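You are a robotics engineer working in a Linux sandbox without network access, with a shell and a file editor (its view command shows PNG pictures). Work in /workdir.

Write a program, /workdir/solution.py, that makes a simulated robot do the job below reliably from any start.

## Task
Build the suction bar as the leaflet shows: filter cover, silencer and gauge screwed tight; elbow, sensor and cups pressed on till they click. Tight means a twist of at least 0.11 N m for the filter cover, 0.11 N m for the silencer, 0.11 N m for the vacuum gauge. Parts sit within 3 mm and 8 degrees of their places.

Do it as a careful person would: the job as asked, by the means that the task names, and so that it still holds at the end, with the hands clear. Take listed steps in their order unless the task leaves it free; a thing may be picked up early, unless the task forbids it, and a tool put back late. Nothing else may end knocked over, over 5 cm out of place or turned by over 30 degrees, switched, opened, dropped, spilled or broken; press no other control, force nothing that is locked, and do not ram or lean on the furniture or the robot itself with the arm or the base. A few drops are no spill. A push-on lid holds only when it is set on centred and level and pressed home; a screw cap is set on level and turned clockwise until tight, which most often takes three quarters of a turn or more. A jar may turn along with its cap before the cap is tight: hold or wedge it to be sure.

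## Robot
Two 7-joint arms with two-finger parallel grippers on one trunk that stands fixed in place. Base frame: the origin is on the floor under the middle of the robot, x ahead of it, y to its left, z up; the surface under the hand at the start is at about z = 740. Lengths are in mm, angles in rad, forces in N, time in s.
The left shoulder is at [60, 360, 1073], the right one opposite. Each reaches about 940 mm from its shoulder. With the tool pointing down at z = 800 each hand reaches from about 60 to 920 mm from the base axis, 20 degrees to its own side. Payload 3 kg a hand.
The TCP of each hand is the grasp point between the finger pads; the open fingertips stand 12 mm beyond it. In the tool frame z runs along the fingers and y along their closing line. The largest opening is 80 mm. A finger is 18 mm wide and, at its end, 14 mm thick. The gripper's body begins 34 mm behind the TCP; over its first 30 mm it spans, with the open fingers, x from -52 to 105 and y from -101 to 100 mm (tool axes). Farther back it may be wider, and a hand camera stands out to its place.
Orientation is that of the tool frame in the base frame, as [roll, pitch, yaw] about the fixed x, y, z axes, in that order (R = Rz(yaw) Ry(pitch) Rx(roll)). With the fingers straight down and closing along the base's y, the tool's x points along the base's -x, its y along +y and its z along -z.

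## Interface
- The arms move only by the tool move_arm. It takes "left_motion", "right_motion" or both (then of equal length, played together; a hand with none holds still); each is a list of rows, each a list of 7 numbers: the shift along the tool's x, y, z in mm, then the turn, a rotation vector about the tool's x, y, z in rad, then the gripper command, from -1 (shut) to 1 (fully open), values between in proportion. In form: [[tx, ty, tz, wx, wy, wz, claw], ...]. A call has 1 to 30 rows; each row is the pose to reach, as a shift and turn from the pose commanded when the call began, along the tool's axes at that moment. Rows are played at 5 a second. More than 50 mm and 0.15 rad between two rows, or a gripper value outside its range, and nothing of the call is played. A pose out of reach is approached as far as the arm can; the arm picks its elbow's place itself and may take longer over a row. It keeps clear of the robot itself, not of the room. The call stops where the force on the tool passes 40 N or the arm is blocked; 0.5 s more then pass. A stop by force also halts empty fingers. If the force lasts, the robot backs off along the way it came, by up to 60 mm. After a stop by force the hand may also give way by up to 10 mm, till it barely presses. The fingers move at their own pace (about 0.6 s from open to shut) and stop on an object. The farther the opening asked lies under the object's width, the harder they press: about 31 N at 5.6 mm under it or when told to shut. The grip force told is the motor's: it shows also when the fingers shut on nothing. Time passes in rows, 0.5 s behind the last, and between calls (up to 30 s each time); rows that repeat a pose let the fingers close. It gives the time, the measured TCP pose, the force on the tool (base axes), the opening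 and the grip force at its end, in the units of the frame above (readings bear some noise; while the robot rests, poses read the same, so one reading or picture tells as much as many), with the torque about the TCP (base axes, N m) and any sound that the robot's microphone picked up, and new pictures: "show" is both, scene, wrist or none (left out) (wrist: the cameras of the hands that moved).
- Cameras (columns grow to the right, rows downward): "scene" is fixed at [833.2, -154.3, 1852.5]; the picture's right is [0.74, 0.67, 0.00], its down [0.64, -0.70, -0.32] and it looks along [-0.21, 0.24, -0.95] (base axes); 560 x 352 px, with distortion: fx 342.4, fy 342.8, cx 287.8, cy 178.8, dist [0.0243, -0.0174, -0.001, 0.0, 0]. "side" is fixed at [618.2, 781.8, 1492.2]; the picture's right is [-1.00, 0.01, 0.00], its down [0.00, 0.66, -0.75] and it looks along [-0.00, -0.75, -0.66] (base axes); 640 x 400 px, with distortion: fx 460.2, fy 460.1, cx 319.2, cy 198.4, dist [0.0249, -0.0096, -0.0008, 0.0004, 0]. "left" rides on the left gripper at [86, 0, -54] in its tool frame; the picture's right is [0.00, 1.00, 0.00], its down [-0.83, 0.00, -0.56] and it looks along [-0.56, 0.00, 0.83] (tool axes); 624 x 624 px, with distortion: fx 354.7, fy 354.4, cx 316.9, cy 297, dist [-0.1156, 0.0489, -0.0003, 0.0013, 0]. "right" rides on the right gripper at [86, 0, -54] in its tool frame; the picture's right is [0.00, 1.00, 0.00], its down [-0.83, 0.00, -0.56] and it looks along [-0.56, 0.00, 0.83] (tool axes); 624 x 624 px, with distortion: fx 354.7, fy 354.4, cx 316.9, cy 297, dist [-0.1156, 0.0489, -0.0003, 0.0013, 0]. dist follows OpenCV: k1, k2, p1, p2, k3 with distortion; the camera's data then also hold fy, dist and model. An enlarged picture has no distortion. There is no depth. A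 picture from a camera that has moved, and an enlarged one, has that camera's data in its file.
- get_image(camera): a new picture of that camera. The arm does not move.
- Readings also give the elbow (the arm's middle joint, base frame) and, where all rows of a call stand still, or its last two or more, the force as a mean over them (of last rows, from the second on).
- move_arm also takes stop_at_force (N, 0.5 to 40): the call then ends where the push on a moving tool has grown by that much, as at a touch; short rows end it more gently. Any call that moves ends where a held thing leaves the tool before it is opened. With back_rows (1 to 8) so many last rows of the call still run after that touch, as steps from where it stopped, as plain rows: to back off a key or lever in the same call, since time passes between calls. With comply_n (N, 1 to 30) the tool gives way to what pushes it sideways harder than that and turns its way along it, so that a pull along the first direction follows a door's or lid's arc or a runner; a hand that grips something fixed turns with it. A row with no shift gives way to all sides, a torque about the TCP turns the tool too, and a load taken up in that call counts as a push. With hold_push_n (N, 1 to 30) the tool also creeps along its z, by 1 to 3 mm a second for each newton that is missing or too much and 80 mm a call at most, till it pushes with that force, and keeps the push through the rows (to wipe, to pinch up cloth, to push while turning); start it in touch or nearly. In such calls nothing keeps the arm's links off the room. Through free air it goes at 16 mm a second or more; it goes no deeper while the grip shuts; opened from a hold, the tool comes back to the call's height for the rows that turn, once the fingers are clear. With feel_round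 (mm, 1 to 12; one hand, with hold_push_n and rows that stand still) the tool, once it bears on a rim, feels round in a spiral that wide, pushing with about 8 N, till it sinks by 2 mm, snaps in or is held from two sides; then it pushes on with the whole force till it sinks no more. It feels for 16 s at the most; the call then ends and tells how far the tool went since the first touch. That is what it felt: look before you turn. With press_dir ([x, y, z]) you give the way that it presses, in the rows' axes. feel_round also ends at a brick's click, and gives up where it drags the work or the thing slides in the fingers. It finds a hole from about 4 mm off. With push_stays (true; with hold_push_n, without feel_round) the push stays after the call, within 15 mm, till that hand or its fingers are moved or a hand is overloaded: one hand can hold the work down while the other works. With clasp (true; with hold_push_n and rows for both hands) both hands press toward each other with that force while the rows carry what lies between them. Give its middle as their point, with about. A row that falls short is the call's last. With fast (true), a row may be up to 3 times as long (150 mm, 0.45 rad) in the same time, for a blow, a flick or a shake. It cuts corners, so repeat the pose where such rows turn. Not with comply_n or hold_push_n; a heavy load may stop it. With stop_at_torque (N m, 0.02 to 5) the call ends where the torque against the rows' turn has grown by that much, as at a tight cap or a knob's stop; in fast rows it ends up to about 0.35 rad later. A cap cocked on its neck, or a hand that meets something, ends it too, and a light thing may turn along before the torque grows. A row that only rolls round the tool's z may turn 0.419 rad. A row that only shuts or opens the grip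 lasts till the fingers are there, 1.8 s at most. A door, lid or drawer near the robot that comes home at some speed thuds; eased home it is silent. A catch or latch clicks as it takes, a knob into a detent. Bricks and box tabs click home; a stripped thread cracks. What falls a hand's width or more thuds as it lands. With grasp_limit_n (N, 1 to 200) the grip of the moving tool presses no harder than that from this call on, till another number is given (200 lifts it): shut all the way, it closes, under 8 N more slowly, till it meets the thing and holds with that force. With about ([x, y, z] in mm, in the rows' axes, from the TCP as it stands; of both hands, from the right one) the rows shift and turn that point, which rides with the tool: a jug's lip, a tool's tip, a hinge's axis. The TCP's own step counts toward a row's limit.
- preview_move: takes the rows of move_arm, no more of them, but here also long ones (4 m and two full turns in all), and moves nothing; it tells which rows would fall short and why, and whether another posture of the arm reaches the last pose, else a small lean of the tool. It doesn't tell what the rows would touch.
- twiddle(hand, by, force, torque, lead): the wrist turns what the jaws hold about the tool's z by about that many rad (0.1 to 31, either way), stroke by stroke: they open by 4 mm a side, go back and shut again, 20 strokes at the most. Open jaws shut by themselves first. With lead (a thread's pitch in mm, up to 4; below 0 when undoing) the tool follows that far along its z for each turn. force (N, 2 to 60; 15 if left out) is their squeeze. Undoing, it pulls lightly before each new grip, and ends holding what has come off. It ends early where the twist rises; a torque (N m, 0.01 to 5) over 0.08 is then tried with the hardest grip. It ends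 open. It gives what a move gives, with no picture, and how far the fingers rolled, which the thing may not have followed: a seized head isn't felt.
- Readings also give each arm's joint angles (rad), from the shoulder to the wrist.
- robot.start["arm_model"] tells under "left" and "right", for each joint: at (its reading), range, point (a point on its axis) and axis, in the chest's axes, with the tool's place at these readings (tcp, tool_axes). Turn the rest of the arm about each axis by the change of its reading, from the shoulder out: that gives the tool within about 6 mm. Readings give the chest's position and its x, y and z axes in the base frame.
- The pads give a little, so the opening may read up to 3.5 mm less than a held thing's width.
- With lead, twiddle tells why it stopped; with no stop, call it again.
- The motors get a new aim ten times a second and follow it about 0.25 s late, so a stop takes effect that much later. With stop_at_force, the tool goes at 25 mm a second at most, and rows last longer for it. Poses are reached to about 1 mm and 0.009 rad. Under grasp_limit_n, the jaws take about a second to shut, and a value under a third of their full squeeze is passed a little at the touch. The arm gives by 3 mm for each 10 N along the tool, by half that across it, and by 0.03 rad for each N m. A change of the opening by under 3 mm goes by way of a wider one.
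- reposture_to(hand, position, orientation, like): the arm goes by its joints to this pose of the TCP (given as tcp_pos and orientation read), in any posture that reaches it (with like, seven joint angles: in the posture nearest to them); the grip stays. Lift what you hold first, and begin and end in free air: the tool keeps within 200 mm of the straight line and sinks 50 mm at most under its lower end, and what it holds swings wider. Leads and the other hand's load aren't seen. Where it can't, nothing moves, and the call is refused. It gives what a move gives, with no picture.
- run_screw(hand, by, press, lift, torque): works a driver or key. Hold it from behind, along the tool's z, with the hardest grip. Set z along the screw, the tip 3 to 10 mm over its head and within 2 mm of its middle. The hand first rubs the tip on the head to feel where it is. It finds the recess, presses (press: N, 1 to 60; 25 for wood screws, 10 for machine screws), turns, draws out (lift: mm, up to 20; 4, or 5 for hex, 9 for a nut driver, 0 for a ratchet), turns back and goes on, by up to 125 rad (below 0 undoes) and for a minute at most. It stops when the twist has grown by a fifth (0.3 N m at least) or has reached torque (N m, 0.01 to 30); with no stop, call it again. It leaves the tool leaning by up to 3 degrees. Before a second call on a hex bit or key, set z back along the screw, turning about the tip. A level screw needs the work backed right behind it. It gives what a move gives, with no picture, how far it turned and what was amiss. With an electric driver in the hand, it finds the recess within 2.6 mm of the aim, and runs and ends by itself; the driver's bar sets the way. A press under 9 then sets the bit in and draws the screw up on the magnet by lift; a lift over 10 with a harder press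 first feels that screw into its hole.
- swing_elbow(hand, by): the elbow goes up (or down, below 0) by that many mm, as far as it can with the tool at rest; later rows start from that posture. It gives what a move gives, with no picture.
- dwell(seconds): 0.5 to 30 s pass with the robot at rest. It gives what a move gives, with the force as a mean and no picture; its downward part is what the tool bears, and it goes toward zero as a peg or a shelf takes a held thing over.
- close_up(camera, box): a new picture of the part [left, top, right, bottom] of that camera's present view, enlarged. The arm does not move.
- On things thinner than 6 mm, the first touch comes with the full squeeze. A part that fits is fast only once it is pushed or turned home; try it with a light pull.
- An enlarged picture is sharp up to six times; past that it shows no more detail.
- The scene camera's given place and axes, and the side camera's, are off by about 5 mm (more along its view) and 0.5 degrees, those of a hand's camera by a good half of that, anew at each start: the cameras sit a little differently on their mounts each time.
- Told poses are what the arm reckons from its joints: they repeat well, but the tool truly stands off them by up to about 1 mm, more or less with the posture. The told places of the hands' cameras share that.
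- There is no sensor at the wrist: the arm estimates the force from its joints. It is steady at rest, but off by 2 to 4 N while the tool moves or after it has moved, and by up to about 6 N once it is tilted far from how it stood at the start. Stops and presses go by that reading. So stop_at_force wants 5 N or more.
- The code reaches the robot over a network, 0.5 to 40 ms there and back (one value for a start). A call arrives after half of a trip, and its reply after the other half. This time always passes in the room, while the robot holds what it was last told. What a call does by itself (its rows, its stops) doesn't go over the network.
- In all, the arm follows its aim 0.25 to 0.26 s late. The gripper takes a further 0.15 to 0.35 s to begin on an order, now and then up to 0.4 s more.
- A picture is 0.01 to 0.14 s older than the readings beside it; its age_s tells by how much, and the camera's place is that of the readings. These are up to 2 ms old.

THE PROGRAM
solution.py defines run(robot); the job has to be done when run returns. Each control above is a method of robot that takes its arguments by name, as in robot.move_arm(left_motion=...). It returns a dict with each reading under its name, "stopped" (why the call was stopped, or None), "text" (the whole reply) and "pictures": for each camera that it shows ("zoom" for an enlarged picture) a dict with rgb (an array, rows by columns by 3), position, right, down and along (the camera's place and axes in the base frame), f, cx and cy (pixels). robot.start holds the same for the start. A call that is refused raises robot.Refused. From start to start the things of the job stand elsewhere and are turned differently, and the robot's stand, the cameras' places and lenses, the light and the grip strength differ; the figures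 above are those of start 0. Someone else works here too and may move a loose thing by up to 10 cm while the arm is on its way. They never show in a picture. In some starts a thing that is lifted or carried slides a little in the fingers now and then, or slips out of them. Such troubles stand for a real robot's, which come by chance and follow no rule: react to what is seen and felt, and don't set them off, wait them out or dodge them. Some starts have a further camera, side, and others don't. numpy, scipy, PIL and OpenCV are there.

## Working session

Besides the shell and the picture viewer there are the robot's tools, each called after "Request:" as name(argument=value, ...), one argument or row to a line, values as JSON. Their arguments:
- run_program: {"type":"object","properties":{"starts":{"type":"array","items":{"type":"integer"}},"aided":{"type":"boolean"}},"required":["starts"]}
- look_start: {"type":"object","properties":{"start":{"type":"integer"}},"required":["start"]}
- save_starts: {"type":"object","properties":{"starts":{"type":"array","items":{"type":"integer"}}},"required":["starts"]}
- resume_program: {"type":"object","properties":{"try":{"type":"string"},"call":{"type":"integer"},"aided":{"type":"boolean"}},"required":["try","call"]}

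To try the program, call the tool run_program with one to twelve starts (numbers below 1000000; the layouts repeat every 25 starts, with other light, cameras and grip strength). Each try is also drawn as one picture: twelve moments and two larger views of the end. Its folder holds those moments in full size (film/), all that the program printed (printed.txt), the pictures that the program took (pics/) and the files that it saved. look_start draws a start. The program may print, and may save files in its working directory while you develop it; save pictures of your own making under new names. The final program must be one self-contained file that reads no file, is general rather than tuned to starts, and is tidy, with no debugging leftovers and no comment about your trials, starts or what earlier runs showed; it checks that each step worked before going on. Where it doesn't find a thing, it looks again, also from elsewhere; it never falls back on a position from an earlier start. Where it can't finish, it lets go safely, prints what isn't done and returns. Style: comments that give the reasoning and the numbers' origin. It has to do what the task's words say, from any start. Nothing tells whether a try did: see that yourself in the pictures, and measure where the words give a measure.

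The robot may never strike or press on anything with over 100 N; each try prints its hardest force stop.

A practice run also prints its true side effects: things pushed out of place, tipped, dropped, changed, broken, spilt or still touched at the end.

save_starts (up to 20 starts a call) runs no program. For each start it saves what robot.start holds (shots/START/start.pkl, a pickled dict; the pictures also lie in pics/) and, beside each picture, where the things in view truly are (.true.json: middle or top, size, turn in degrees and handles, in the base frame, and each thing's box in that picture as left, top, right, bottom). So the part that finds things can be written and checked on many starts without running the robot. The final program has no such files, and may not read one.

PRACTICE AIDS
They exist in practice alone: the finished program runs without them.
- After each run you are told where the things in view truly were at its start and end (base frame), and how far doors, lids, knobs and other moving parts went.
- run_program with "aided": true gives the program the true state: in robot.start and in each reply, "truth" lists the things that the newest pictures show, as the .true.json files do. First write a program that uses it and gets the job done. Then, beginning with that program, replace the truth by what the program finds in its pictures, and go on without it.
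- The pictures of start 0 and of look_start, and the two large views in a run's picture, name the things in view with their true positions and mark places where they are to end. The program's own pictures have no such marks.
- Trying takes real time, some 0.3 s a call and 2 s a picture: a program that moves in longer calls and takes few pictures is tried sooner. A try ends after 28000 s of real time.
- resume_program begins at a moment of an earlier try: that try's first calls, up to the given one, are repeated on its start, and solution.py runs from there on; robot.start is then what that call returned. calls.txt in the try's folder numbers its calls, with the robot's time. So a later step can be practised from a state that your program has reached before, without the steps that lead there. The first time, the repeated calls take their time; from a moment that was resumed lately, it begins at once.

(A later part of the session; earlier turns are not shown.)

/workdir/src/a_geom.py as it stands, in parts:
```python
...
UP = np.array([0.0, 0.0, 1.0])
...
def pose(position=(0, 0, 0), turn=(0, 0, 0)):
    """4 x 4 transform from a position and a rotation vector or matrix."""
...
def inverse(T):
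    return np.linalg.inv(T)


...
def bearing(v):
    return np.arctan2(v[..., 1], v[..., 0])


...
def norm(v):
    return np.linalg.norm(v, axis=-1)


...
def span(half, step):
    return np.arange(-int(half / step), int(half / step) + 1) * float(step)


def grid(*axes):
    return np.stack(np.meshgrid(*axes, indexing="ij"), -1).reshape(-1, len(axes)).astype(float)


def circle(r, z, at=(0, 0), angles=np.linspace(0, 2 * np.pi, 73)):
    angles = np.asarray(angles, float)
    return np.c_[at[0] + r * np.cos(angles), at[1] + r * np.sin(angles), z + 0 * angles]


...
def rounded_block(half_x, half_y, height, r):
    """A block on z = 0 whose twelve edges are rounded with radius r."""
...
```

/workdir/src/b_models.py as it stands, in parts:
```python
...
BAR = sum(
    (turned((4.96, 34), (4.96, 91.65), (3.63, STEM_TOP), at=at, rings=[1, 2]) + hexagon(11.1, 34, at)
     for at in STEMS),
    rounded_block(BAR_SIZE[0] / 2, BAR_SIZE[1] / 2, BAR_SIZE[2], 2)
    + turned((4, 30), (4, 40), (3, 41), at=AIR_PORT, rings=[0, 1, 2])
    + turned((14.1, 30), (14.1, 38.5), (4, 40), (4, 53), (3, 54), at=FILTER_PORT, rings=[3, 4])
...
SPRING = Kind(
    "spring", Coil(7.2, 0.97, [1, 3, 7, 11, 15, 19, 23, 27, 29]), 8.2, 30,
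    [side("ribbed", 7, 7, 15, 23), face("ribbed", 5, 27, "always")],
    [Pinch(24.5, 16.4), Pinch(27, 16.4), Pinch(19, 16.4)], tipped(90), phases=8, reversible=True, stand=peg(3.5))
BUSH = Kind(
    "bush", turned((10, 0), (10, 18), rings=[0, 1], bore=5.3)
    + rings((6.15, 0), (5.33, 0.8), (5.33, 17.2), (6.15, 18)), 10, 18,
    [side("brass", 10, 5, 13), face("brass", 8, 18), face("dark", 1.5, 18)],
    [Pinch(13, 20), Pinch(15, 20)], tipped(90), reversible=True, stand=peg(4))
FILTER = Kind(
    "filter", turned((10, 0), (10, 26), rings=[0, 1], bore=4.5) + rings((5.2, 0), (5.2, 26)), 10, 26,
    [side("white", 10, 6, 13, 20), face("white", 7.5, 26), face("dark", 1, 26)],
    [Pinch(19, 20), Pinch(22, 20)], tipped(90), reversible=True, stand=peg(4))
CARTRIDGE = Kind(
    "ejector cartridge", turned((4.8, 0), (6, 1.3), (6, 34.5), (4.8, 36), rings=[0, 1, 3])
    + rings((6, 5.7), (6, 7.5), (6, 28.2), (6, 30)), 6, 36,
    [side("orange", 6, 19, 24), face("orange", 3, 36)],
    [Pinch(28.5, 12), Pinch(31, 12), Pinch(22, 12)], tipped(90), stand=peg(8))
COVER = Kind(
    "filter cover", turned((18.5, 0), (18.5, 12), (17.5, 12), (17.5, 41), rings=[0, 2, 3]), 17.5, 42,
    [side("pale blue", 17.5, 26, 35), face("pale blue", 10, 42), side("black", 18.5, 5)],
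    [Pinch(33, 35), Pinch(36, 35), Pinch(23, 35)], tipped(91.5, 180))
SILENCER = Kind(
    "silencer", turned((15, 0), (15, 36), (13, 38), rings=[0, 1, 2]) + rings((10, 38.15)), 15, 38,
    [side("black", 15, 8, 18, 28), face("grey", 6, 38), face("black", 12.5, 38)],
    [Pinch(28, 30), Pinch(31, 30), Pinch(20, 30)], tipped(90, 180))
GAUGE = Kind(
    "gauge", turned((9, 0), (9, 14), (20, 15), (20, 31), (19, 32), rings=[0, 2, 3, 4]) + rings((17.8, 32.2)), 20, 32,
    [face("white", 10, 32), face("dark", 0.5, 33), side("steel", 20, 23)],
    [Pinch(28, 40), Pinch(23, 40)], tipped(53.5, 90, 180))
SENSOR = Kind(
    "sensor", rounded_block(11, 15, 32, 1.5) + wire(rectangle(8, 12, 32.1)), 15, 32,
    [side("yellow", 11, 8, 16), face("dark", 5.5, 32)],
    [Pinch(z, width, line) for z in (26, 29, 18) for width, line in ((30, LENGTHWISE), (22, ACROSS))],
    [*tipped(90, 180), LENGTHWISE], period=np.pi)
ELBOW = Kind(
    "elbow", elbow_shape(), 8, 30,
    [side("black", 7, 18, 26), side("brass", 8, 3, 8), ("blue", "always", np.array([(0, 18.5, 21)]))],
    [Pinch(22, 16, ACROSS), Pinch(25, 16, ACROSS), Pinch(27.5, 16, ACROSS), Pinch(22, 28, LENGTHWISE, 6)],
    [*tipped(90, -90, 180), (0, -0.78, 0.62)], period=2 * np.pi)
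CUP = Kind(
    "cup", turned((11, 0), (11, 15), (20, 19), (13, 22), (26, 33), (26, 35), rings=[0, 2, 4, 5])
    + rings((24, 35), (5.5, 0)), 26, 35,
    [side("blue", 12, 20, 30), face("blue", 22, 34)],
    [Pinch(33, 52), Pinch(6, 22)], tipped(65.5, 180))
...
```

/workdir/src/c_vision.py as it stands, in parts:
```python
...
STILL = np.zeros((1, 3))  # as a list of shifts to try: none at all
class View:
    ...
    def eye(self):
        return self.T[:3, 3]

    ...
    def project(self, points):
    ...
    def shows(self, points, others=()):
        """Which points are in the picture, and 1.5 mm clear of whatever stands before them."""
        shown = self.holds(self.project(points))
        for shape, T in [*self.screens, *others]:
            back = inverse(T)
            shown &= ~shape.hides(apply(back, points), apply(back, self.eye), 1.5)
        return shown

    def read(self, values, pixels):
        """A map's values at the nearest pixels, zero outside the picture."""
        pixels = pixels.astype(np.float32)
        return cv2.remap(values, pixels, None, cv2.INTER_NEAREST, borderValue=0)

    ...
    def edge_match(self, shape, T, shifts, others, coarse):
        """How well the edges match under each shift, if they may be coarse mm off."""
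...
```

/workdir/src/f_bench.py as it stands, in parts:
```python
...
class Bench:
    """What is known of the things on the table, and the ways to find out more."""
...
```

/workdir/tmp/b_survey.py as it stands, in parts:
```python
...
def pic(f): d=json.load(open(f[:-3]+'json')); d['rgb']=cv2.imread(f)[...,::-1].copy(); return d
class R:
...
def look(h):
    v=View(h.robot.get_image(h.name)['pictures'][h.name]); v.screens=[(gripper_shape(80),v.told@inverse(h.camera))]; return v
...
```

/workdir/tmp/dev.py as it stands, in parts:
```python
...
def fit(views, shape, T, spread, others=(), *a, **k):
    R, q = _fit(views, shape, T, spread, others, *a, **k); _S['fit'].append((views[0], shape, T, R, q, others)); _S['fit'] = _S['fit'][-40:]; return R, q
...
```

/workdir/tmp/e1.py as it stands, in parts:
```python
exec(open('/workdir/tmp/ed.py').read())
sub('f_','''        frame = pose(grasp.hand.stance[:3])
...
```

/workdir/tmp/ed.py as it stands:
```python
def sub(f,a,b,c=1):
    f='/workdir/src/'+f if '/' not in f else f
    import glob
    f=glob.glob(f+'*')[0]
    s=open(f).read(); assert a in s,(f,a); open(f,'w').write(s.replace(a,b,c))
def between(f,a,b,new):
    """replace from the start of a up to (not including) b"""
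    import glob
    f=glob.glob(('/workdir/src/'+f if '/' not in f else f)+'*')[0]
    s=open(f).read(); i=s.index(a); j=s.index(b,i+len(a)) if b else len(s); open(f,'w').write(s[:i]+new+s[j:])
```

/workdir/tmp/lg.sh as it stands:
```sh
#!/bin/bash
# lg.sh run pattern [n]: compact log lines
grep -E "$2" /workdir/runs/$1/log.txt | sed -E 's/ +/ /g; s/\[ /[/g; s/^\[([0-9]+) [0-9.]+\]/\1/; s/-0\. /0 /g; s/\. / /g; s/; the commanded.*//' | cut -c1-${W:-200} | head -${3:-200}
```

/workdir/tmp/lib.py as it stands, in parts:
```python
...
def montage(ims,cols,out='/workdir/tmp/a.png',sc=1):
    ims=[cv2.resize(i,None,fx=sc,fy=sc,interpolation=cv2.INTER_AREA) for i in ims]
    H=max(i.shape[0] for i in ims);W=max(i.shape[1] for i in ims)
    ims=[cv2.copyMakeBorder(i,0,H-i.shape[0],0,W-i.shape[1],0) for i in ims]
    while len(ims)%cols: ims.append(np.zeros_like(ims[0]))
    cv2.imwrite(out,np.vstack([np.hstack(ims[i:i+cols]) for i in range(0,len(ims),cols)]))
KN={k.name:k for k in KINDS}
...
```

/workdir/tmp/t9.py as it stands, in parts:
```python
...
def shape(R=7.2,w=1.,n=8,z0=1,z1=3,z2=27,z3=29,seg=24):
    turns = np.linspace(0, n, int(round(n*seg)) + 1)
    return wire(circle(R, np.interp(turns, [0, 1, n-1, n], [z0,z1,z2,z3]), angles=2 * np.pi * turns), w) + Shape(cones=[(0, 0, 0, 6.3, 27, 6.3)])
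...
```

```bash
cd /workdir && awk -F'[][ ]+' '($2>=93 && $2<=122)||($2>=359 && $2<=402)' runs/023_start27/log.txt | grep -vE 'spot|mv . (1|2|3|4) ' | sed -E 's/ +/ /g; s/\[ /[/g; s/ F \[[^]]*\] Mz [-0-9.]+//' | cut -c1-170; grep -h "STOP" runs/023_start27/log.txt runs/023_start30/log.txt | grep -v "as much as was asked" | sed -E 's/ +/ /g' | grep -v torque | cut -c1-220 | head
```

```text
[96 177.1] mv l 11 [705.5 295. 863.6] yaw -0.23 w 0.0 27.4 STOP the held thing left the tool 
[96 177.1] TROUBLE the left hand did not get to its place (stopped in row 7 (left hand): the held thing left the tool; the commanded pose is now the measured one)
[98 179.3] == SEAT 4 bush
[98 179.3] SEARCH bush True
[99 184.8] mv l 25 [678.2 313.2 940.2] yaw 3.07 w 79.7 0.0 
[101 185.5] SEARCHED missing 0 [695.5 335. 755.4] s0 TRUE d [1.5 -0. 1.6] tilt 0 vs 0 [740.5 325.6 755.4] s0 TRUE d [1.5 -0.6 1.6] tilt 0 vs 0 [785.3 316.2 755.4] s0 TRUE
[101 185.5] PLAN left cost 16.1 [671.6 298.9 750.8] [-178.8 30. ] w 20 uplean -60
[102 195.8] mv l 26 [669.8 298.4 804.2] yaw 0.02 w 33.8 0.0 
[103 195.8] RELOC bush 0.80 [680.1 298.9 748.4] [17.6 0.2 0. -0. -0. 179.8] TRUE d [0.9 0.1 1.6] tilt 90 vs 90
[107 201.8] TROUBLE it is not in the fingers, which are 0 mm apart
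[109 204.1] == SEAT 4 bush
[109 204.1] SEARCH bush True
[110 209.8] mv l 26 [679.5 309.3 937.9] yaw 3.06 w 80.0 0.2 
[111 209.8] SEARCHED missing 0 [695.5 335. 755.4] s0 TRUE d [2.5 1. 1.6] tilt 0 vs 0 [740.5 325.6 755.4] s0 TRUE d [2.5 1.4 1.6] tilt 0 vs 0 [785.3 316.2 755.4] s0 TRUE d
[111 209.8] PLAN left cost 19.6 [710.3 284.3 750.5] [95.7 -26. ] w 20 uplean 64
[112 217.5] mv l 17 [710.1 283.3 803.4] yaw -1.47 w 33.8 0.0 
[113 217.5] RELOC bush 0.70 [709. 295.3 748.5] [-2.3 20. 0.1 0. -0.1 -179.2] TRUE d [1. -1.3 1.5] tilt 90 vs 90
[114 221.0] mv l 7 [709.5 289.8 804. ] yaw -1.46 w 33.8 0.0 
[120 230.8] mv l 17 [833.5 194.3 856.3] yaw -1.57 w 18.9 39.7 
[121 230.8] LBAR q 0.73 [-0.2 -0.5 -1.9 -0.2 0.3 0. ]
[122 230.8] HELD bush tool d [0.1 1.2 -1. ] swing -0.4 q 0.96 1s TRUE d [0.7 -0.3 1. ] tilt 0 vs 0
[361 619.4] mv r 8 [789.9 -99.4 881.1] yaw -3.13 w 0.0 30.7 STOP the held thing left the tool 
[361 619.4] TROUBLE the right hand did not get to its place (stopped in row 7 (right hand): the held thing left the tool; the commanded pose is now the measured one)
[364 621.6] SEATED sensor False q 0.22 [-1.1 -1.2 -1.2] tilt 0.9 yaw 0.4 
[365 625.0] mv r 12 [781.2 -77.1 890.1] yaw -1.59 w 80.0 0.0 
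[366 625.0] SEATED sensor False q 0.35 [1.2 -1. -1.9] tilt 0.0 yaw 89.6 
[366 625.0] == SEAT 13 sensor
[366 625.0] SEARCH sensor True
[367 628.1] mv r 9 [783.4 -90. 938.8] yaw -2.79 w 80.0 0.0 
[369 628.1] SEARCHED missing 0 [704. -38.4 757.4] s90 
[369 628.1] PLAN left cost 46.5 [704. -38.4 757.4] [-191.9 6. ] w 32 uplean 6
[370 641.7] mv r 11 [559. -480.6 984.1] yaw 2.91 w 80.0 0.1 
[371 645.4] mv l 16 [703.4 -38.2 811. ] yaw -0.21 w 45.6 0.1 
[372 645.4] RELOC sensor 0.78 [702.7 -39.4 757.4] [-1.1 -1. 0. -0. 0. 0.6] 
[378 655.0] HELD sensor tool d [-0. -1.7 -0.2] swing 4.0 q 0.78 1s 
[379 657.9] mv l 9 [648. -16.2 779.8] yaw -0.35 w 31.3 40.4 
[380 660.5] mv l 8 [647.9 -16.4 761.4] yaw -0.35 w 31.3 39.7 {'stop_at_force': 7.0} STOP the force on the tool changed by as much as was asked 
[382 662.9] DOWN [648.5 -14.7 749.7] s90 [-200. 5.8]
[382 662.9] == SEAT 13 sensor
[382 662.9] PLAN left cost 18.7 [651.9 -5.3 749.8] [-118.7 -26. ] w 30 uplean 64
[383 671.4] mv l 18 [652.5 -4.4 803.6] yaw 1.07 w 44.3 0.0 
[384 671.4] RELOC sensor 0.68 [646.6 -19.2 749.4] [9.2 25.6 -0.2 -5.6 2.8 -175.6] 
[385 684.0] mv l 30 [643.2 -30. 831.6] yaw -1.92 w 44.3 0.0 
[392 691.1] HELD sensor tool d [-4. 0.7 0.9] swing -0.1 q 0.93 1s 
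[393 695.9] mv l 18 [636.9 58.5 792.5] yaw -2.09 w 29.1 40.5 
[394 698.2] mv l 8 [637.7 58.6 776. ] yaw -2.09 w 29.1 40.1 {'stop_at_force': 7.0} STOP the force on the tool changed by as much as was asked 
[396 700.7] DOWN [632.4 50.9 757.2] s14 [60.2 50.2]
[396 700.7] == SEAT 13 sensor
[396 700.7] PLAN right cost 2.9 [630.8 48.2 769.8] [60.3 -16. ] w 30 uplean -2
[397 704.2] mv l 13 [559.7 480.5 983.8] yaw -1.37 w 36.9 0.1 
[398 707.9] mv r 15 [629.3 47.6 822. ] yaw -2.09 w 44.0 0.0 
[399 707.9] RELOC sensor 0.90 [636. 55.5 754.5] [1.7 1.2 -3.1 -11.9 6.9 -0.2] 
[400 710.9] mv r 7 [634.9 55. 820.3] yaw -2.09 w 44.0 0.0 
[ 96 177.1] mv l 11 [705.5 295. 863.6] yaw -0.23 F [ 0.3 -2.4 -2. ] Mz 0.1 w 0.0 27.4 STOP the held thing left the tool 
[216 362.5] mv l 2 [788.8 131.9 810.5] yaw -2.73 F [ 0.2 -2.8 1.8] Mz 0.06 w 34.1 40.0 {'hold_push_n': 10.0, 'feel_round': 4, 'press_dir': [0.0030728166588341694, 1.4399606135427017e-16, 0.9999952788877446]} STOP it sank
[273 462.0] mv l 2 [788.3 50.3 813. ] yaw -1.88 F [-5.7 2.7 1.5] Mz -0.03 w 28.8 40.4 {'hold_push_n': 10.0, 'feel_round': 4, 'press_dir': [0.005053759224960091, -1.8006199898473726e-18, 0.9999872296773079]} STOP the forc
[310 535.5] mv r 2 [787.5 -31.5 813.7] yaw -1.43 F [ 2.4 1.6 -3. ] Mz -0.17 w 38.8 39.2 {'hold_push_n': 10.0, 'feel_round': 4, 'press_dir': [0.002410425374645889, 4.481454219011898e-17, 0.9999970949205369]} STOP it sank 
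[361 619.4] mv r 8 [789.9 -99.4 881.1] yaw -3.13 F [-0.1 -0.2 -1.2] Mz -0.13 w 0.0 30.7 STOP the held thing left the tool 
[410 726.0] mv r 2 [787.8 -99.9 800.7] yaw 3.14 F [-0.6 0.5 -1.1] Mz -0.1 w 29.1 39.6 {'hold_push_n': 10.0, 'feel_round': 4, 'press_dir': [-0.007530939100709861, 2.242780129013631e-17, 0.9999716420760452]} STOP it sank a
[428 754.3] mv l 2 [788.1 205.9 793.6] yaw 3.12 F [-0.6 -0.9 -0.9] Mz -0.16 w 27.3 39.6 {'hold_push_n': 10.0, 'feel_round': 4, 'press_dir': [0.1506408539600178, -1.2493811185267976e-16, 0.9885885560323846]} STOP it sank 
[255 433.5] mv l 2 [788.2 49.6 813.3] yaw -1.80 F [-9.4 4.1 5.9] Mz -0.21 w 29.4 36.9 {'hold_push_n': 10.0, 'feel_round': 4, 'press_dir': [-0.0011702035148392664, 1.5480958612822892e-19, 0.9999993153116327]} STOP the for
```

```bash
cd /workdir && cat > tmp/rg.sh <<'EOF'
#!/bin/bash
# rg.sh run from to
awk -F'[][ ]+' -v a=$2 -v b=$3 '$2>=a && $2<=b' /workdir/runs/${1/_/_start}/log.txt | grep -vE "${X:-spot}" | sed -E "s/ +/ /g; s/\[ /[/g; s/^\[([0-9]+) [0-9.]+\]/\1/; s/ Mz [-0-9.]+//; s/, 'press_dir[^}]*//; s/'//g; s/the force on the tool changed by as much as was asked/F/; s/stop_at_/@/" | cut -c1-${W:-170}
EOF
chmod +x tmp/rg.sh; tmp/rg.sh 023_27 104 107; for f in runs/023*/log.txt; do grep -B2 -A1 feel_round $f | grep -v '^--' | sed -E "s/ +/ /g; s/\[ /[/g; s/^\[([0-9]+) [0-9.]+\]/\1/; s/ Mz [-0-9.]+//; s/yaw [-0-9.]+//; s/\{'hold.*\}/FEEL/; s/\{.*\}//; s/the force on the tool changed by as much as was asked/F/; s/mv . //" | cut -c1-100; done
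```

```text
104 mv l 3 [669.3 298.2 780. ] yaw 0.02 F [0.9 -3. 1.8] w 33.8 0.1 
105 mv l 1 [668.8 298.9 763.1] yaw 0.02 F [-0.8 -1.8 1.4] w 33.8 0.2 {@force: 10.0} STOP F 
106 mv l 1 [668.7 299. 763.1] yaw 0.02 F [0.3 -2. 0.1] w 33.8 0.1 
107 mv l 1 [668.6 298.9 763.6] yaw 0.02 F [1.7 -1.8 1. ] w 0.0 30.7 
107 TROUBLE it is not in the fingers, which are 0 mm apart
241 8 [788.6 50.2 829. ]  F [0.5 -0.4 -0.4] w 29.4 35.9  
242 6 [788.8 50.3 815.1]  F [-2.7 1.2 5. ] w 29.4 35.9  
243 2 [788.7 50.3 815. ]  F [1.3 0.7 -0.3] w 29.4 36.1 FEEL STOP it sank and bears again, or is held
243 SET foot-home [-0. -0.3 6. ] [74.9 0.2]
276 1 [789. -32.7 819.8]  F [0.6 0.6 -1.2] w 38.8 35.8 
277 8 [788.3 -32.8 808.8]  F [-2.2 -1.8 -0.5] w 38.8 35.9  STOP F 
278 2 [788.3 -32.8 808.7]  F [-1.5 -0.8 0.5] w 38.8 36.4 FEEL STOP it sank and bears again, or is he
278 SET foot-home [-0.1 -0.6 3.7] [104. 0.3]
329 1 [788.7 -99.9 810.8]  F [-0.1 -1.9 -0.9] w 29.4 35.8 
330 8 [788.3 -99.8 805.1]  F [-1.6 -1.7 -1.4] w 29.4 35.7  STOP F 
331 2 [787.9 -100.6 799.4]  F [-0.4 0.3 -0.6] w 29.4 35.9 FEEL STOP it sank and bears again, or is h
331 SET foot-home [-0.5 -0.5 -0.4] [179.5 0.3]
214 8 [788.7 132. 832.8]  F [0. -1.4 0.3] w 34.1 39.9  
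215 9 [788.9 131.9 810.4]  F [-0.1 -2.1 0.4] w 34.1 40.2  STOP F 
216 2 [788.8 131.9 810.5]  F [0.2 -2.8 1.8] w 34.1 40.0 FEEL STOP it sank and bears again, or is hel
216 SET foot-home [0.4 0.2 5.6] [23.4 -0.2]
271 8 [788.6 50.2 827.1]  F [0.8 -0.5 -0.3] w 28.8 40.9  
272 6 [788.2 50.3 813.2]  F [-0.3 0.7 0.2] w 28.8 39.7  STOP F 
273 2 [788.3 50.3 813. ]  F [-5.7 2.7 1.5] w 28.8 40.4 FEEL STOP the force on the tool passed its li
273 SET foot-home [-0. 0.3 5.4] [72.5 -0. ]
308 8 [787.5 -31.5 813.8]  F [-1.1 -0.4 -0.6] w 38.8 39.0  
309 1 [787.5 -31.5 813.8]  F [-3.2 -1.2 3.1] w 38.8 39.1  
310 2 [787.5 -31.5 813.7]  F [2.4 1.6 -3. ] w 38.8 39.2 FEEL STOP it sank and bears again, or is hel
310 SET foot-home [0.2 -0.1 5. ] [98. -0.3]
408 1 [788.8 -100.5 811.8]  F [-1.7 -1.5 -0.4] w 29.1 40.2 
409 8 [788.6 -100.3 806.6]  F [-0.3 -0.6 0.4] w 29.1 40.0  STOP F 
410 2 [787.8 -99.9 800.7]  F [-0.6 0.5 -1.1] w 29.1 39.6 FEEL STOP it sank and bears again, or is he
410 SET foot-home [-0.8 -0.1 -0.4] [0. 0.4]
426 1 [789. 205.2 808.3]  F [-0.5 -1.7 -1. ] w 27.3 39.8 
427 8 [788.6 205.8 802.3]  F [-0.4 -1.9 -0.9] w 27.3 39.8  STOP F 
428 2 [788.1 205.9 793.6]  F [-0.6 -0.9 -0.9] w 27.3 39.6 FEEL STOP it sank and bears again, or is h
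428 SET foot-home [-0.7 0.1 1. ] [-1.5 -8.4]
276 1 [789.1 -32.3 820.2]  F [0.2 1.6 1.1] w 39.0 31.5 
277 8 [788.2 -31.9 809. ]  F [-0.8 1.5 2.2] w 39.0 31.7  STOP F 
278 2 [788.2 -31.9 809. ]  F [-1.7 -0.2 2.1] w 39.0 31.2 FEEL STOP it sank and bears again, or is he
278 SET foot-home [-0.2 0. 3.8] [101. -0.1]
333 1 [789.9 -100.6 812.5]  F [-0.7 2. 1. ] w 29.3 32.2 
334 8 [789.6 -100.8 808.1]  F [-1.7 1.8 0.8] w 29.3 31.8  STOP F 
335 2 [789. -101.3 802.2]  F [-1.3 1.5 1.3] w 29.1 32.0 FEEL STOP it sank and bears again, or is hel
335 SET foot-home [-1.3 -0.9 0.5] [0.3 -0.2]
240 8 [789.6 54.1 827.3]  F [0.9 -0.1 1.9] w 29.1 43.7  
241 6 [789.4 54.4 813.2]  F [-0.2 0.6 0.9] w 28.8 44.5  STOP F 
242 2 [789.3 54.4 813. ]  F [-1.2 0.8 0.5] w 28.8 44.3 FEEL STOP it sank and bears again, or is held
242 SET foot-home [-0.3 0.4 4.1] [76.6 -0.4]
275 1 [787.2 -30.2 818.1]  F [-0.4 0.5 -0.2] w 39.0 44.2 
276 8 [786.3 -29.4 806.8]  F [-4.5 0.5 1.4] w 39.0 42.7  STOP F 
277 2 [786.3 -29.4 806.8]  F [-5.1 -2.3 4.6] w 39.0 42.6 FEEL STOP it sank and bears again, or is he
277 SET foot-home [-0.9 0.5 2.4] [103.9 -0.1]
191 8 [787.6 133.1 833. ]  F [0.5 0.7 2.1] w 34.3 36.9  
192 9 [787.2 132.4 810. ]  F [1.5 0.4 2.8] w 34.3 36.5  STOP F 
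193 2 [787.1 132.4 809.9]  F [11.2 -6.2 7.2] w 34.3 37.2 FEEL 
193 SET foot-home [0.2 -0.2 5.4] [26.2 -0.8]
253 8 [788.9 49.7 828.2]  F [1.3 1.6 0.6] w 29.4 37.5  
254 6 [788.1 49.6 813.7]  F [0.1 0.5 1.7] w 29.2 36.8  STOP F 
255 2 [788.2 49.6 813.3]  F [-9.4 4.1 5.9] w 29.4 36.9 FEEL STOP the force on the tool passed its li
255 SET foot-home [-0.5 0.2 4. ] [76.6 -0.2]
289 8 [787.9 -31.9 808.2]  F [-0.1 -0.1 1.8] w 38.9 36.1  
290 1 [787.9 -31.9 808.2]  F [-1.4 -0.9 6.2] w 38.9 36.6  
291 2 [787.8 -32. 806.2]  F [24.6 10.5 1.4] w 39.1 37.1 FEEL 
291 SET foot-home [0.2 -0.1 3.4] [104.5 -0.1]
```

```bash
cd /workdir && grep -h "SEATED sensor True" runs/023*/log.txt | cut -c14-90; for s in 25 27 28 29 30 31; do echo -n "$s: "; grep -h "HELD" runs/023_start$s/log.txt | sed -E 's/.*HELD (...)[a-z]* tool d \[ *([-0-9.]+) +([-0-9.]+) +([-0-9.]+) *\].*/\1(\2,\3,\4)/' | sed -n '5,19p' | tr '\n' ' '; echo; done; W=120 tmp/lg.sh 023_start31 'LBAR|SET|SEATED' 24 | tail -12; cat src/a_geom.py | sed -n 1,242p
```

```text
  SEATED sensor True q 0.97 [-0.1  0.8  0.1] tilt 0.5 yaw -0.6 
  SEATED sensor True q 0.96 [-0.8 -0.1  1.1] tilt 0.1 yaw -0.1 
  SEATED sensor True q 0.97 [ 0.1 -0.6  0.8] tilt 0.2 yaw -0.0 
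  SEATED sensor True q 0.97 [-1.5  1.1 -0.7] tilt 0.8 yaw -0.2 
  SEATED sensor True q 0.95 [-0.3 -1.1  0.9] tilt 0.4 yaw 0.4 
25: bus(0.4,-0.9,-1.3) bus(0.5,-0.6,-0.7) bus(0.2,-0.6,-0.4) bus(0.8,-0.5,-0.) fil(0.1,-1.8,-0.) car(0.3,-1.,-1.1) cov(1.5,-0.1,1.1) sil(0.3,0.2,-1.3) gau(0.1,-0.8,0.9) sen(-0.2,-0.5,0.9) elb(0.5,-0.7,-0.3) cup(-0.1,-0.6,-0.4) cup(0.6,0.2,-0.4) cup(0.3,-0.6,-0.2) cup(0.,0.1,-0.5) 
27: bus(0.1,1.2,-1.) bus(0.5,-1.2,-1.3) bus(0.5,-0.5,-1.4) bus(0.5,0.1,-0.5) fil(0.4,-0.1,-1.4) car(0.5,-0.2,-1.2) cov(1.5,0.2,-1.2) sil(0.2,0.9,-1.3) gau(0.9,-0.4,5.1) sen(-0.,-1.7,-0.2) sen(-4.,0.7,0.9) sen(0.7,0.1,0.3) elb(0.6,-0.4,-1.4) cup(-0.5,-0.1,-0.3) cup(-0.1,-0.6,-1.) 
28: bus(0.9,1.6,-0.9) bus(1.8,1.2,-0.8) bus(0.9,0.9,-0.6) bus(0.5,1.1,0.9) fil(0.3,1.6,-1.4) car(0.4,0.9,-0.3) cov(2.,0.9,0.4) sil(0.9,1.3,-0.1) gau(0.7,0.1,-0.3) sen(1.1,-0.3,-0.9) elb(0.5,0.6,-0.7) cup(2.1,0.1,-1.) cup(1.4,-0.1,-0.3) cup(0.6,-0.4,-0.8) cup(0.6,-0.1,-0.6) 
29: bus(2.1,0.9,-0.9) bus(0.3,1.6,-0.7) bus(1.8,1.,-0.4) bus(1.4,1.6,-0.2) fil(2.7,1.3,-2.1) car(0.1,0.5,-0.9) cov(1.,0.6,-0.9) sil(4.9,1.5,-0.9) gau(1.3,0.3,0.1) sen(-0.5,-0.4,-0.9) elb(0.8,0.4,-0.9) cup(0.2,0.1,0.1) cup(0.4,1.3,-0.7) cup(0.3,-0.6,0.6) cup(0.6,-0.8,0.3) 
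30: bus(0.7,-1.5,-0.2) bus(0.3,-2.,-0.4) bus(-0.1,-1.7,-0.4) bus(0.8,-2.3,-0.5) fil(-0.4,-2.3,0.8) fil(0.3,1.,-2.4) car(0.2,-0.2,-0.3) cov(-1.3,-0.7,-1.1) sil(-1.3,-1.2,-0.) gau(0.4,-0.2,-0.7) sen(0.2,0.6,-0.1) elb(0.7,-1.,-0.5) cup(0.7,0.4,0.2) cup(-0.4,0.,-0.3) cup(-0.3,-0.5,-0.1) 
31: bus(0.1,-0.9,-0.) bus(0.5,-0.6,-0.4) bus(0.4,-1.5,-0.9) bus(-1.3,-1.3,0.1) fil(0.6,-0.8,0.1) car(0.3,-0.3,0.1) car(-0.4,-0.1,0.1) 
96 LBAR q 0.78 [0.3 0 -0.2 -0.2 0.2 0 ]
100 SET foot-home [-0.1 0.2 1.5] [-189.9 6.1]
103 SEATED bush True q 0.92 [1 0.9 0.4] tilt 0.3 TRUE d [-2.8 -1 0.5] tilt 0 vs 0
111 LBAR q 0.84 [-0.1 0.2 -0.7 -0.2 0.2 -0.1]
115 SET foot-home [0.1 0.2 2.1] [-189.9 12.1]
118 SEATED bush True q 0.95 [1.6 0.8 0.5] tilt 0.3 TRUE d [-3.4 -1.4 0.4] tilt 0 vs 0
126 LBAR q 0.88 [0.1 0.3 -0.2 -0.1 0.2 -0.1]
130 SET foot-home [-0.3 0 1.7] [-209.9 24.2]
133 SEATED bush True q 0.91 [1.3 0.3 -0.1] tilt 0.2 TRUE d [-3.1 -1.4 1 ] tilt 0 vs 0
141 LBAR q 0.81 [0.1 -0.4 0.2 0 0 0 ]
145 SET foot-home [0 -0.2 2.3] [-220.1 42.4]
148 SEATED bush True q 0.92 [0.9 -0.1 0.9] tilt 0.2 TRUE d [-2.5 -0.5 0 ] tilt 0 vs 0
"""Builds the suction bar.

Everything is found by matching edge models of the kit to the pictures of the hand cameras.
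Each part is measured before it is gripped, again in the fingers over its seat, and once more
after it has been let go. A part that is not where it should be is searched for, stood up again
if it has fallen, and fitted anew. Lengths are in mm, angles in rad, forces in N.
"""
import copy
import itertools
from dataclasses import dataclass
from functools import cached_property
from operator import itemgetter

import cv2
import numpy as np
from scipy.optimize import least_squares
from scipy.spatial import KDTree
from scipy.spatial.distance import cdist
from scipy.spatial.transform import Rotation

UP = np.array([0.0, 0.0, 1.0])
FIRST, SECOND = itemgetter(0), itemgetter(1)


class Trouble(Exception):
    """A step did not give what it should; the message says what was seen or felt."""


# ------------------------------------------------------------------ geometry

def pose(position=(0, 0, 0), turn=(0, 0, 0)):
    """4 x 4 transform from a position and a rotation vector or matrix."""
    T = np.eye(4)
    turn = np.array(turn, float)
    T[:3, :3] = turn if turn.ndim == 2 else Rotation.from_rotvec(turn).as_matrix()
    T[:3, 3] = position
    return T


def apply(T, points):
    return np.asarray(points, float) @ T[:3, :3].T + T[:3, 3]


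def inverse(T):
    return np.linalg.inv(T)


def spin(angle):
    return pose(turn=angle * UP)


def turn_about(point, turn):
    return pose(point, turn) @ pose(-point)


def rotvec(T):
    return Rotation.from_matrix(T[:3, :3]).as_rotvec()


def bearing(v):
    return np.arctan2(v[..., 1], v[..., 0])


def slant(T):
    """Angle between a pose's z axis and the vertical."""
    return float(np.arccos(np.clip(T[2, 2], -1, 1)))


def wrap(angle, period=2 * np.pi):
    return (angle + period / 2) % period - period / 2


def norm(v):
    return np.linalg.norm(v, axis=-1)


def around(count):
    return np.arange(count) * 2 * np.pi / count


def span(half, step):
    return np.arange(-int(half / step), int(half / step) + 1) * float(step)


def grid(*axes):
    return np.stack(np.meshgrid(*axes, indexing="ij"), -1).reshape(-1, len(axes)).astype(float)


def circle(r, z, at=(0, 0), angles=np.linspace(0, 2 * np.pi, 73)):
    angles = np.asarray(angles, float)
    return np.c_[at[0] + r * np.cos(angles), at[1] + r * np.sin(angles), z + 0 * angles]


def along(line, step):
    """Points about step apart on a polyline, and its directions there."""
    legs = np.diff(line, axis=0)
    lengths = norm(legs)
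    ends = np.cumsum(lengths)
    count = max(2, int(ends[-1] / step))
    way = (np.arange(count) + 0.5) * ends[-1] / count
    leg = np.searchsorted(ends, way)
    directions = legs[leg] / lengths[leg, None]
    return np.asarray(line)[leg + 1] - directions * (ends[leg] - way)[:, None], directions


class Shape:
    """A thing as a camera sees it: edges to look for, and solids that hide edges."""

    def __init__(self, wires=(), walls=(), cones=(), boxes=()):
        self.wires = list(wires)  # polyline and radius: 0 is a sharp edge, more a rounded one
        self.walls = list(walls)  # upright cones whose outline shows: x, y, z0, r0, z1, r1
        self.cones = list(cones)  # solid, given like walls and with the radius of a bore
        self.boxes = list(boxes)  # solid: lowest corner, highest corner

    def __add__(self, other):
        return Shape(self.wires + other.wires, self.walls + other.walls,
                     self.cones + other.cones, self.boxes + other.boxes)

    def edges(self, eye, step):
        """Points about step apart on the edges that show from eye, and their directions."""
        edges = []
        for line, radius in self.wires:
            points, directions = along(line, step)
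            aside = np.cross(directions, eye - points)
            aside /= norm(aside)[:, None] + 1e-9
            edges += [(points + r * aside, directions) for r in {-radius, radius}]
        for x, y, z0, r0, z1, r1 in self.walls:
            # The outline runs where the line of sight grazes the cone.
            toward = eye[:2] - (x, y)
            cosine = (r0 + (r1 - r0) * (eye[2] - z0) / (z1 - z0)) / (norm(toward) + 1e-9)
            if abs(cosine) < 1:
                angles = bearing(toward) + np.arccos(cosine) * np.array([-1, 1])
                edges += [along(line, step) for line in
                          zip(circle(r0, z0, (x, y), angles), circle(r1, z1, (x, y), angles))]
        points, directions = (np.vstack(column) for column in zip(*edges))
        shown = ~self.hides(points, eye, -0.15)
        return points[shown], directions[shown]

    def hides(self, points, eye, grow):
        """Which points have one of the solids, grown by so much, between them and eye."""
        ray = eye - points
        ray[np.abs(ray) < 1e-9] = 1e-9
        hidden = np.zeros(len(points), bool)
        for low, high in self.boxes:
            a = (np.subtract(low, grow) - points) / ray
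            b = (np.add(high, grow) - points) / ray
            hidden |= np.minimum(a, b).max(1).clip(0) < np.maximum(a, b).min(1).clip(None, 1)
        for x, y, z0, r0, z1, r1, bore in self.cones:
            a = (z0 - grow - points[:, 2]) / ray[:, 2]
            b = (z1 + grow - points[:, 2]) / ray[:, 2]
            t0, t1 = np.minimum(a, b).clip(0), np.maximum(a, b).clip(None, 1)
            # Between the end planes, (distance from the axis)^2 - radius^2 is a parabola in t.
            slope = (r1 - r0) / (z1 - z0)
            r, dr = r0 + grow + slope * (points[:, 2] - z0), slope * ray[:, 2]
            off = points[:, :2] - (x, y)
            A = (ray[:, :2] ** 2).sum(1) - dr ** 2
            B = (ray[:, :2] * off).sum(1) - r * dr
            C = (off ** 2).sum(1) - r ** 2
            t = np.array([t0, t1, np.clip(-B / np.maximum(A, 1e-9), t0, t1)])
            through = norm(off + t[:2, :, None] * ray[:, :2]).max(0) < bore - grow
            hidden |= (t0 < t1) & ((A * t * t + 2 * B * t + C).min(0) < 0) & ~through
        return hidden

    @cached_property
    def cloud(self):
        """Points about 5 mm apart all over the thing, for keeping clear of it."""
        points = [along(line, 5)[0] + radius * way
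                  for line, radius in self.wires for way in np.r_[np.eye(3), -np.eye(3)][:6 if radius else 1]]
        for x, y, z0, r0, z1, r1 in {*(cone[:6] for cone in self.cones), *self.walls}:
            angles = around(4 * max(3, int(max(r0, r1) / 3)))
            points += [circle(r0 + t * (r1 - r0), z0 + t * (z1 - z0), (x, y), angles)
                       for t in np.linspace(0, 1, 2 + int((z1 - z0) / 7))]
        for low, high in self.boxes:
            sides = [np.linspace(a, b, 2 + int((b - a) / 10)) for a, b in zip(low, high)]
            points.append(grid(sides[0], sides[1], high[2:]))
        return np.vstack(points)


def wire(line, radius=0.0):
    return Shape(wires=[(np.array(line, float), radius)])


def turned(*profile, rings, at=(0, 0), bore=0.0):
    """A turned body from its (radius, height) profile; rings numbers the corners that show."""
    cones = [(*at, z0, r0, z1, r1, bore) for (r0, z0), (r1, z1) in zip(profile, profile[1:]) if z1 > z0]
    return Shape(wires=[(circle(*profile[i], at), 0.0) for i in rings], cones=cones,
                 walls=[cone[:6] for cone in cones if cone[4] - cone[2] > 3.5])


def rings(*circles):
    """Sharp round edges about the axis, each given by radius and height."""
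    return Shape(wires=[(circle(r, z), 0.0) for r, z in circles])


class Coil(Shape):
    """A wound wire that passes the given heights turn by turn. From afar only its outline counts."""

    def __init__(self, r, wire_r, heights):
        turns = np.linspace(0, len(heights) - 1, 12 * len(heights) - 11)
        line = circle(r, np.interp(turns, range(len(heights)), heights), angles=2 * np.pi * turns)
        super().__init__(wires=[(line[:13], wire_r), (line[-13:], wire_r)],
                         walls=[(0, 0, heights[0], r + 0.8 * wire_r, heights[-1], r + 0.8 * wire_r)],
                         cones=[(0, 0, 0, r - wire_r, heights[-2], r - wire_r, 0)])
        self.whole, self.beads, self.wire_r = wire(line, wire_r), along(line, wire_r)[0], wire_r
        self.tube = turned((r + wire_r / 2, heights[1]), (r + wire_r / 2, heights[-2]), rings=[], bore=r - wire_r / 2)

    def edges(self, eye, step):
        if step > 1.5 * self.wire_r:
            return super().edges(eye, step)
        points, directions = self.whole.edges(eye, step)
        # Where turns lie before turns, edges match nearly anywhere, so only every fourth point counts.
        inner = self.tube.hides(points, eye, 0) | self.tube.hides(points, 2 * points - eye, 0)
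        counted = ~inner | (np.arange(len(points)) % 4 == 0)
        points, directions = points[counted], directions[counted]
        sight = (eye - points) / norm(eye - points)[:, None]
        ahead = sight @ self.beads.T - (sight * points).sum(1)[:, None]
        aside = cdist(points, self.beads, "sqeuclidean") - ahead ** 2
        shown = ~((ahead > 0) & (aside < (0.9 * self.wire_r) ** 2)).any(1)
        return points[shown], directions[shown]


def rectangle(half_x, half_y, z, at=(0, 0)):
    return [(at[0] + i * half_x, at[1] + j * half_y, z)
            for i, j in ((-1, -1), (1, -1), (1, 1), (-1, 1), (-1, -1))]


def hexagon(r, z, at):
    return wire(circle(r, z, at, np.linspace(0, 2 * np.pi, 7)))


def block(half_x, half_y, z0, z1, at=(0, 0)):
    return Shape(boxes=[((at[0] - half_x, at[1] - half_y, z0), (at[0] + half_x, at[1] + half_y, z1))])


def rounded_block(half_x, half_y, height, r):
    """A block on z = 0 whose twelve edges are rounded with radius r."""
    x, y = half_x - r, half_y - r
    low, high = rectangle(x, y, r), rectangle(x, y, height - r)
    solid = block(half_x, y, r, height - r) + block(x, half_y, r, height - r) + block(x, y, 0, height)
    return sum((wire(line, r) for line in (low, high, *zip(low[:4], high[:4]))), solid)
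```

```bash
cd /workdir && cat tmp/b_survey.py; ls runs/023_start25/pics | head -34 | tr '\n' ' '
```

```text
exec(open('/workdir/tmp/lib.py').read())
def pic(f): d=json.load(open(f[:-3]+'json')); d['rgb']=cv2.imread(f)[...,::-1].copy(); return d
class R:
    def __init__(s,run):
        n=int(run.split('start')[1]); s.start=pickle.load(open(f'/workdir/shots/{n%25}/start.pkl','rb'))
        s.files=[f for f in sorted(glob.glob(f'{run}/pics/*.png')) if f.endswith(('left.png','right.png'))][2:]
        s.start['pictures']={f.split('_')[-1][:-4]:pic(f) for f in glob.glob(f'{run}/pics/000*.png')}
    def get_image(s,camera): return {'pictures':{camera:pic(s.files.pop(0))}}
def look(h):
    v=View(h.robot.get_image(h.name)['pictures'][h.name]); v.screens=[(gripper_shape(80),v.told@inverse(h.camera))]; return v
Hand.look=look; Bench.go=Bench.gaze=lambda *a,**k:None
_sp=spot_parts; L=[]
def spot_parts(view,kind,*a):
    F=_sp(view,kind,*a); L.extend((kind,m,T) for m,T in F); return F
for run in sorted(glob.glob('/workdir/runs/'+sys.argv[1])):
    L.clear(); b=Bench(R(run)); t=time.time(); b.survey(230); n=int(run.split('start')[1]); TR=truth(n)
    print(run[-12:],'%.0fs'%(time.time()-t),b.bar[:3,3],rotvec(b.bar)[2].round(4),'missing',[k.name for k in KINDS if b.missing(k)],len(b.scenery))
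    for h in b.hands: print('   ',h.name,h.mount[:3,3],np.degrees(rotvec(h.mount)))
    err=lambda k,T:min(norm(c[:2]-T[:2,3]) for nm,c,_ in TR if nm==k.name.split()[-1])
    print('    err',np.array([err(p.kind,p.T) for p in b.loose]).round(1))
    print('    true min',sorted((round(m,2),k.name) for k,m,T in L if err(k,T)<8)[:4],'false max',sorted((round(m,2),k.name) for k,m,T in L if err(k,T)>8)[-4:])
000_left.json 000_left.png 000_right.json 000_right.png 000_scene.json 000_scene.png 000_side.json 000_side.png 001_right.json 001_right.png 002_left.json 002_left.png 005_right.json 005_right.png 008_right.json 008_right.png 010_right.json 010_right.png 013_right.json 013_right.png 016_left.json 016_left.png 019_left.json 019_left.png 021_left.json 021_left.png 024_left.json 024_left.png 027_zoom.json 027_zoom.png 029_zoom.json 029_zoom.png 037_left.json 037_left.png 
```

```bash
cd /workdir && sed -i 's/^for run in sorted(glob.glob(.\/workdir\/runs\/.+sys.argv\[1\])):/for run in sorted(glob.glob("\/workdir\/runs\/"+sys.argv[1])) if __name__=="__main__" else []:/' tmp/b_survey.py && cat > tmp/t_tray.py <<'EOF'
__name__='x'
exec(open('/workdir/tmp/b_survey.py').read())
def sviews(run):
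    st=[r for r in pickle.load(open(run+'/rec.pkl','rb')) if r['tag']=='state'][0]; b=Bench(R(run)); V=[]
    for h,m in zip(b.hands,st['mounts']):
        for i in range(4): v=h.look(); v.T=v.told@m; V.append(v)
    return st,V
if len(sys.argv)>1 and sys.argv[1]=='show':
  ims=[]
  for run in ['runs/023_start25','runs/023_start30']:
    st,V=sviews(run); x,y=np.arange(1020,500,-1.),np.arange(520,-460,-1.); P=grid(x,y,[st['bar'][2,3]+8]).reshape(len(x),len(y),3)
    im=np.zeros((*P.shape[:2],3)); best=np.full(P.shape[:2],1e9)
    for v in V[0::4]+V[1::4]:
        px=v.project(P); d=norm(px-(312,250))+1e10*~v.shows(P.reshape(-1,3)).reshape(best.shape); m=d<best
        im[m]=cv2.remap(v.image,px.astype(np.float32),None,cv2.INTER_CUBIC)[m]; best=np.minimum(best,d)
    im=im.clip(0,255).astype(np.uint8)[...,::-1].copy()
    for n,T in st['loose']: cv2.circle(im,(int(520-T[1,3]),int(1020-T[0,3])),2,(0,255,0),-1)
    ims.append(im)
  montage(ims,1)
EOF
python tmp/t_tray.py show
```

```text
(no output)
```

View /workdir/tmp/a.png

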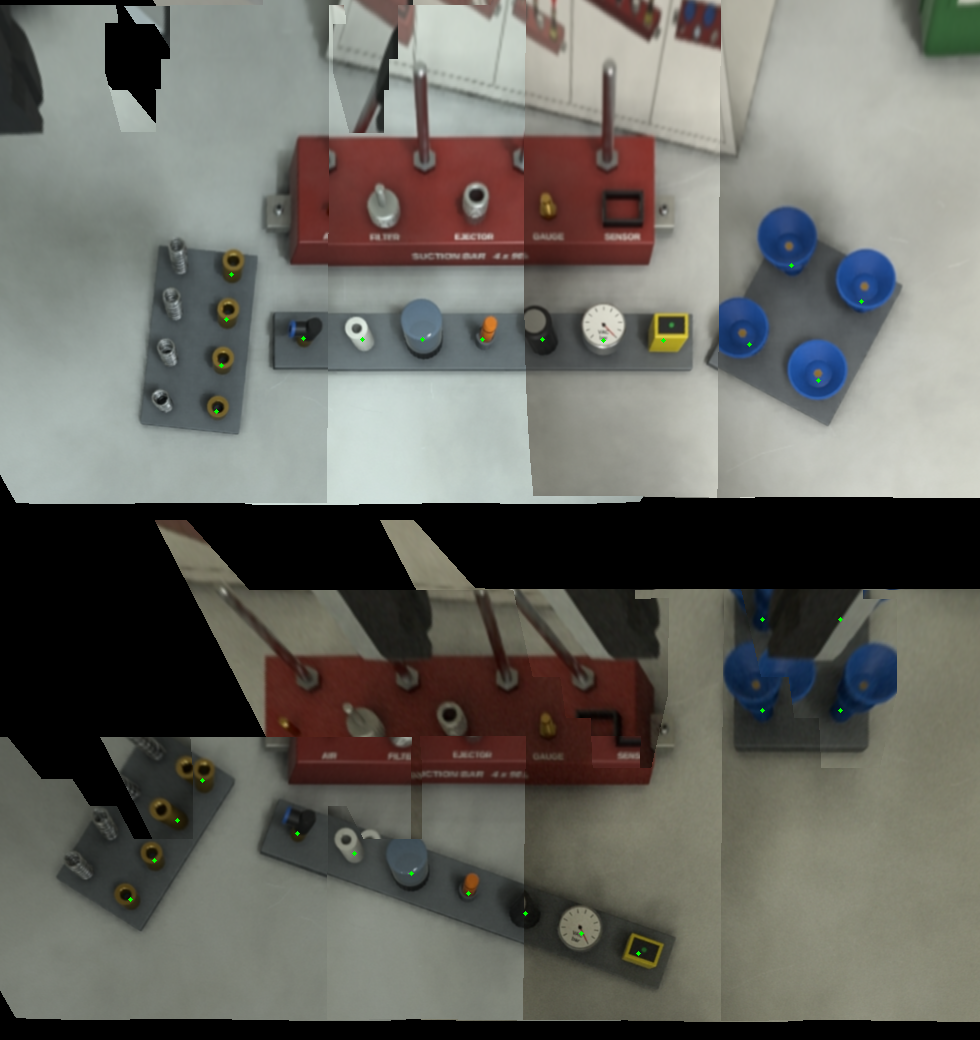

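```bash
cd /workdir && cat > tmp/e2.py <<'EOF'
exec(open('/workdir/tmp/ed.py').read())
sub('/workdir/tmp/b_survey.py',"if f.endswith(('left.png','right.png'))][2:]","if f.endswith(('left.png','right.png'))][4:]; s.first=[s.start['pictures'][h] for h in ('right','left')]")
sub('/workdir/tmp/b_survey.py',"{camera:pic(s.files.pop(0))}","{camera:s.first.pop(0) if s.first else pic(s.files.pop(0))}")
EOF
python tmp/e2.py; cat > tmp/t_tray2.py <<'EOF'
exec(open('/workdir/tmp/t_tray.py').read())
TR=[((54,418),[(k,(0,60*(3-i))) for i,k in enumerate((ELBOW,FILTER,COVER,CARTRIDGE,SILENCER,GAUGE,SENSOR))]),
    ((184,100),[(k,(46*(i-1.5),y)) for i in range(4) for k,y in ((SPRING,26),(BUSH,-26))]),
    ((156,134),[(CUP,(x,y)) for x in (-45,45) for y in (-39,39)])]
ims=[]
for run in ['runs/023_start25','runs/023_start30','runs/023_start29']:
    st,V=sviews(run); V=V[0::4]+V[1::4]; others=[(KN[n].shape,T) for n,T in st['loose']]+[(BAR,st['bar'])]
    for size,slots in TR:
        pairs=[(np.array(at),T[:2,3]) for k,at in slots for n,T in st['loose'] if n==k.name]; poses=[]
        for (a,p),(b,q) in itertools.combinations(pairs,2):
            if norm(a-b)>85 and abs(norm(a-b)-norm(p-q))<5: poses.append(pose((*(p+q)/2,st['bar'][2,3]),(bearing(q-p)-bearing(b-a))*UP)@pose((*-(a+b)/2,0)))
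        mk=lambda s,r=1.5: rounded_block(s[0]/2,s[1]/2,8,r)
        T0=max(poses,key=lambda T:sum(v.edge_match(mk(size),T,STILL,others,2.)[0] for v in V)); size=np.array(size,float)
        f=lambda s,r=1.5: fit(V,mk(s,r),T0,(3,3,1,.002,.002,.03),others,3)
        for ax in (0,1,0): size=max((size+d*np.eye(2)[ax] for d in span(4,1)),key=lambda s:f(s)[1])
        T,q=f(size); print(run[-2:],size,'%.2f'%q,(inverse(T0)@T)[:3,3],[round(f(size,r)[1],2) for r in (.5,1,2,3)])
EOF
python tmp/t_tray2.py
```

```text
25 [ 49. 419.] 0.64 [-1.57  0.23  0.23] [0.49, 0.64, 0.57, 0.47]
25 [179. 100.] 0.68 [ 0.57 -0.17  0.12] [0.66, 0.67, 0.67, 0.67]
25 [160. 135.] 0.71 [-0.38  0.86 -0.5 ] [0.63, 0.68, 0.75, 0.75]
30 [ 57. 422.] 0.57 [ 0.13  0.96 -0.08] [0.51, 0.55, 0.6, 0.62]
30 [179.  99.] 0.75 [-0.77 -1.11  1.96] [0.74, 0.81, 0.63, 0.61]
30 [155. 136.] 0.77 [1.68 0.07 0.04] [0.57, 0.81, 0.81, 0.68]
29 [ 56. 419.] 0.61 [ 0.01 -0.39  1.56] [0.63, 0.63, 0.58, 0.6]
29 [181. 101.] 0.84 [ 1.55  1.99 -1.92] [0.76, 0.81, 0.83, 0.74]
29 [156. 136.] 0.74 [ 0.37 -1.25  2.06] [0.64, 0.7, 0.72, 0.71]
```

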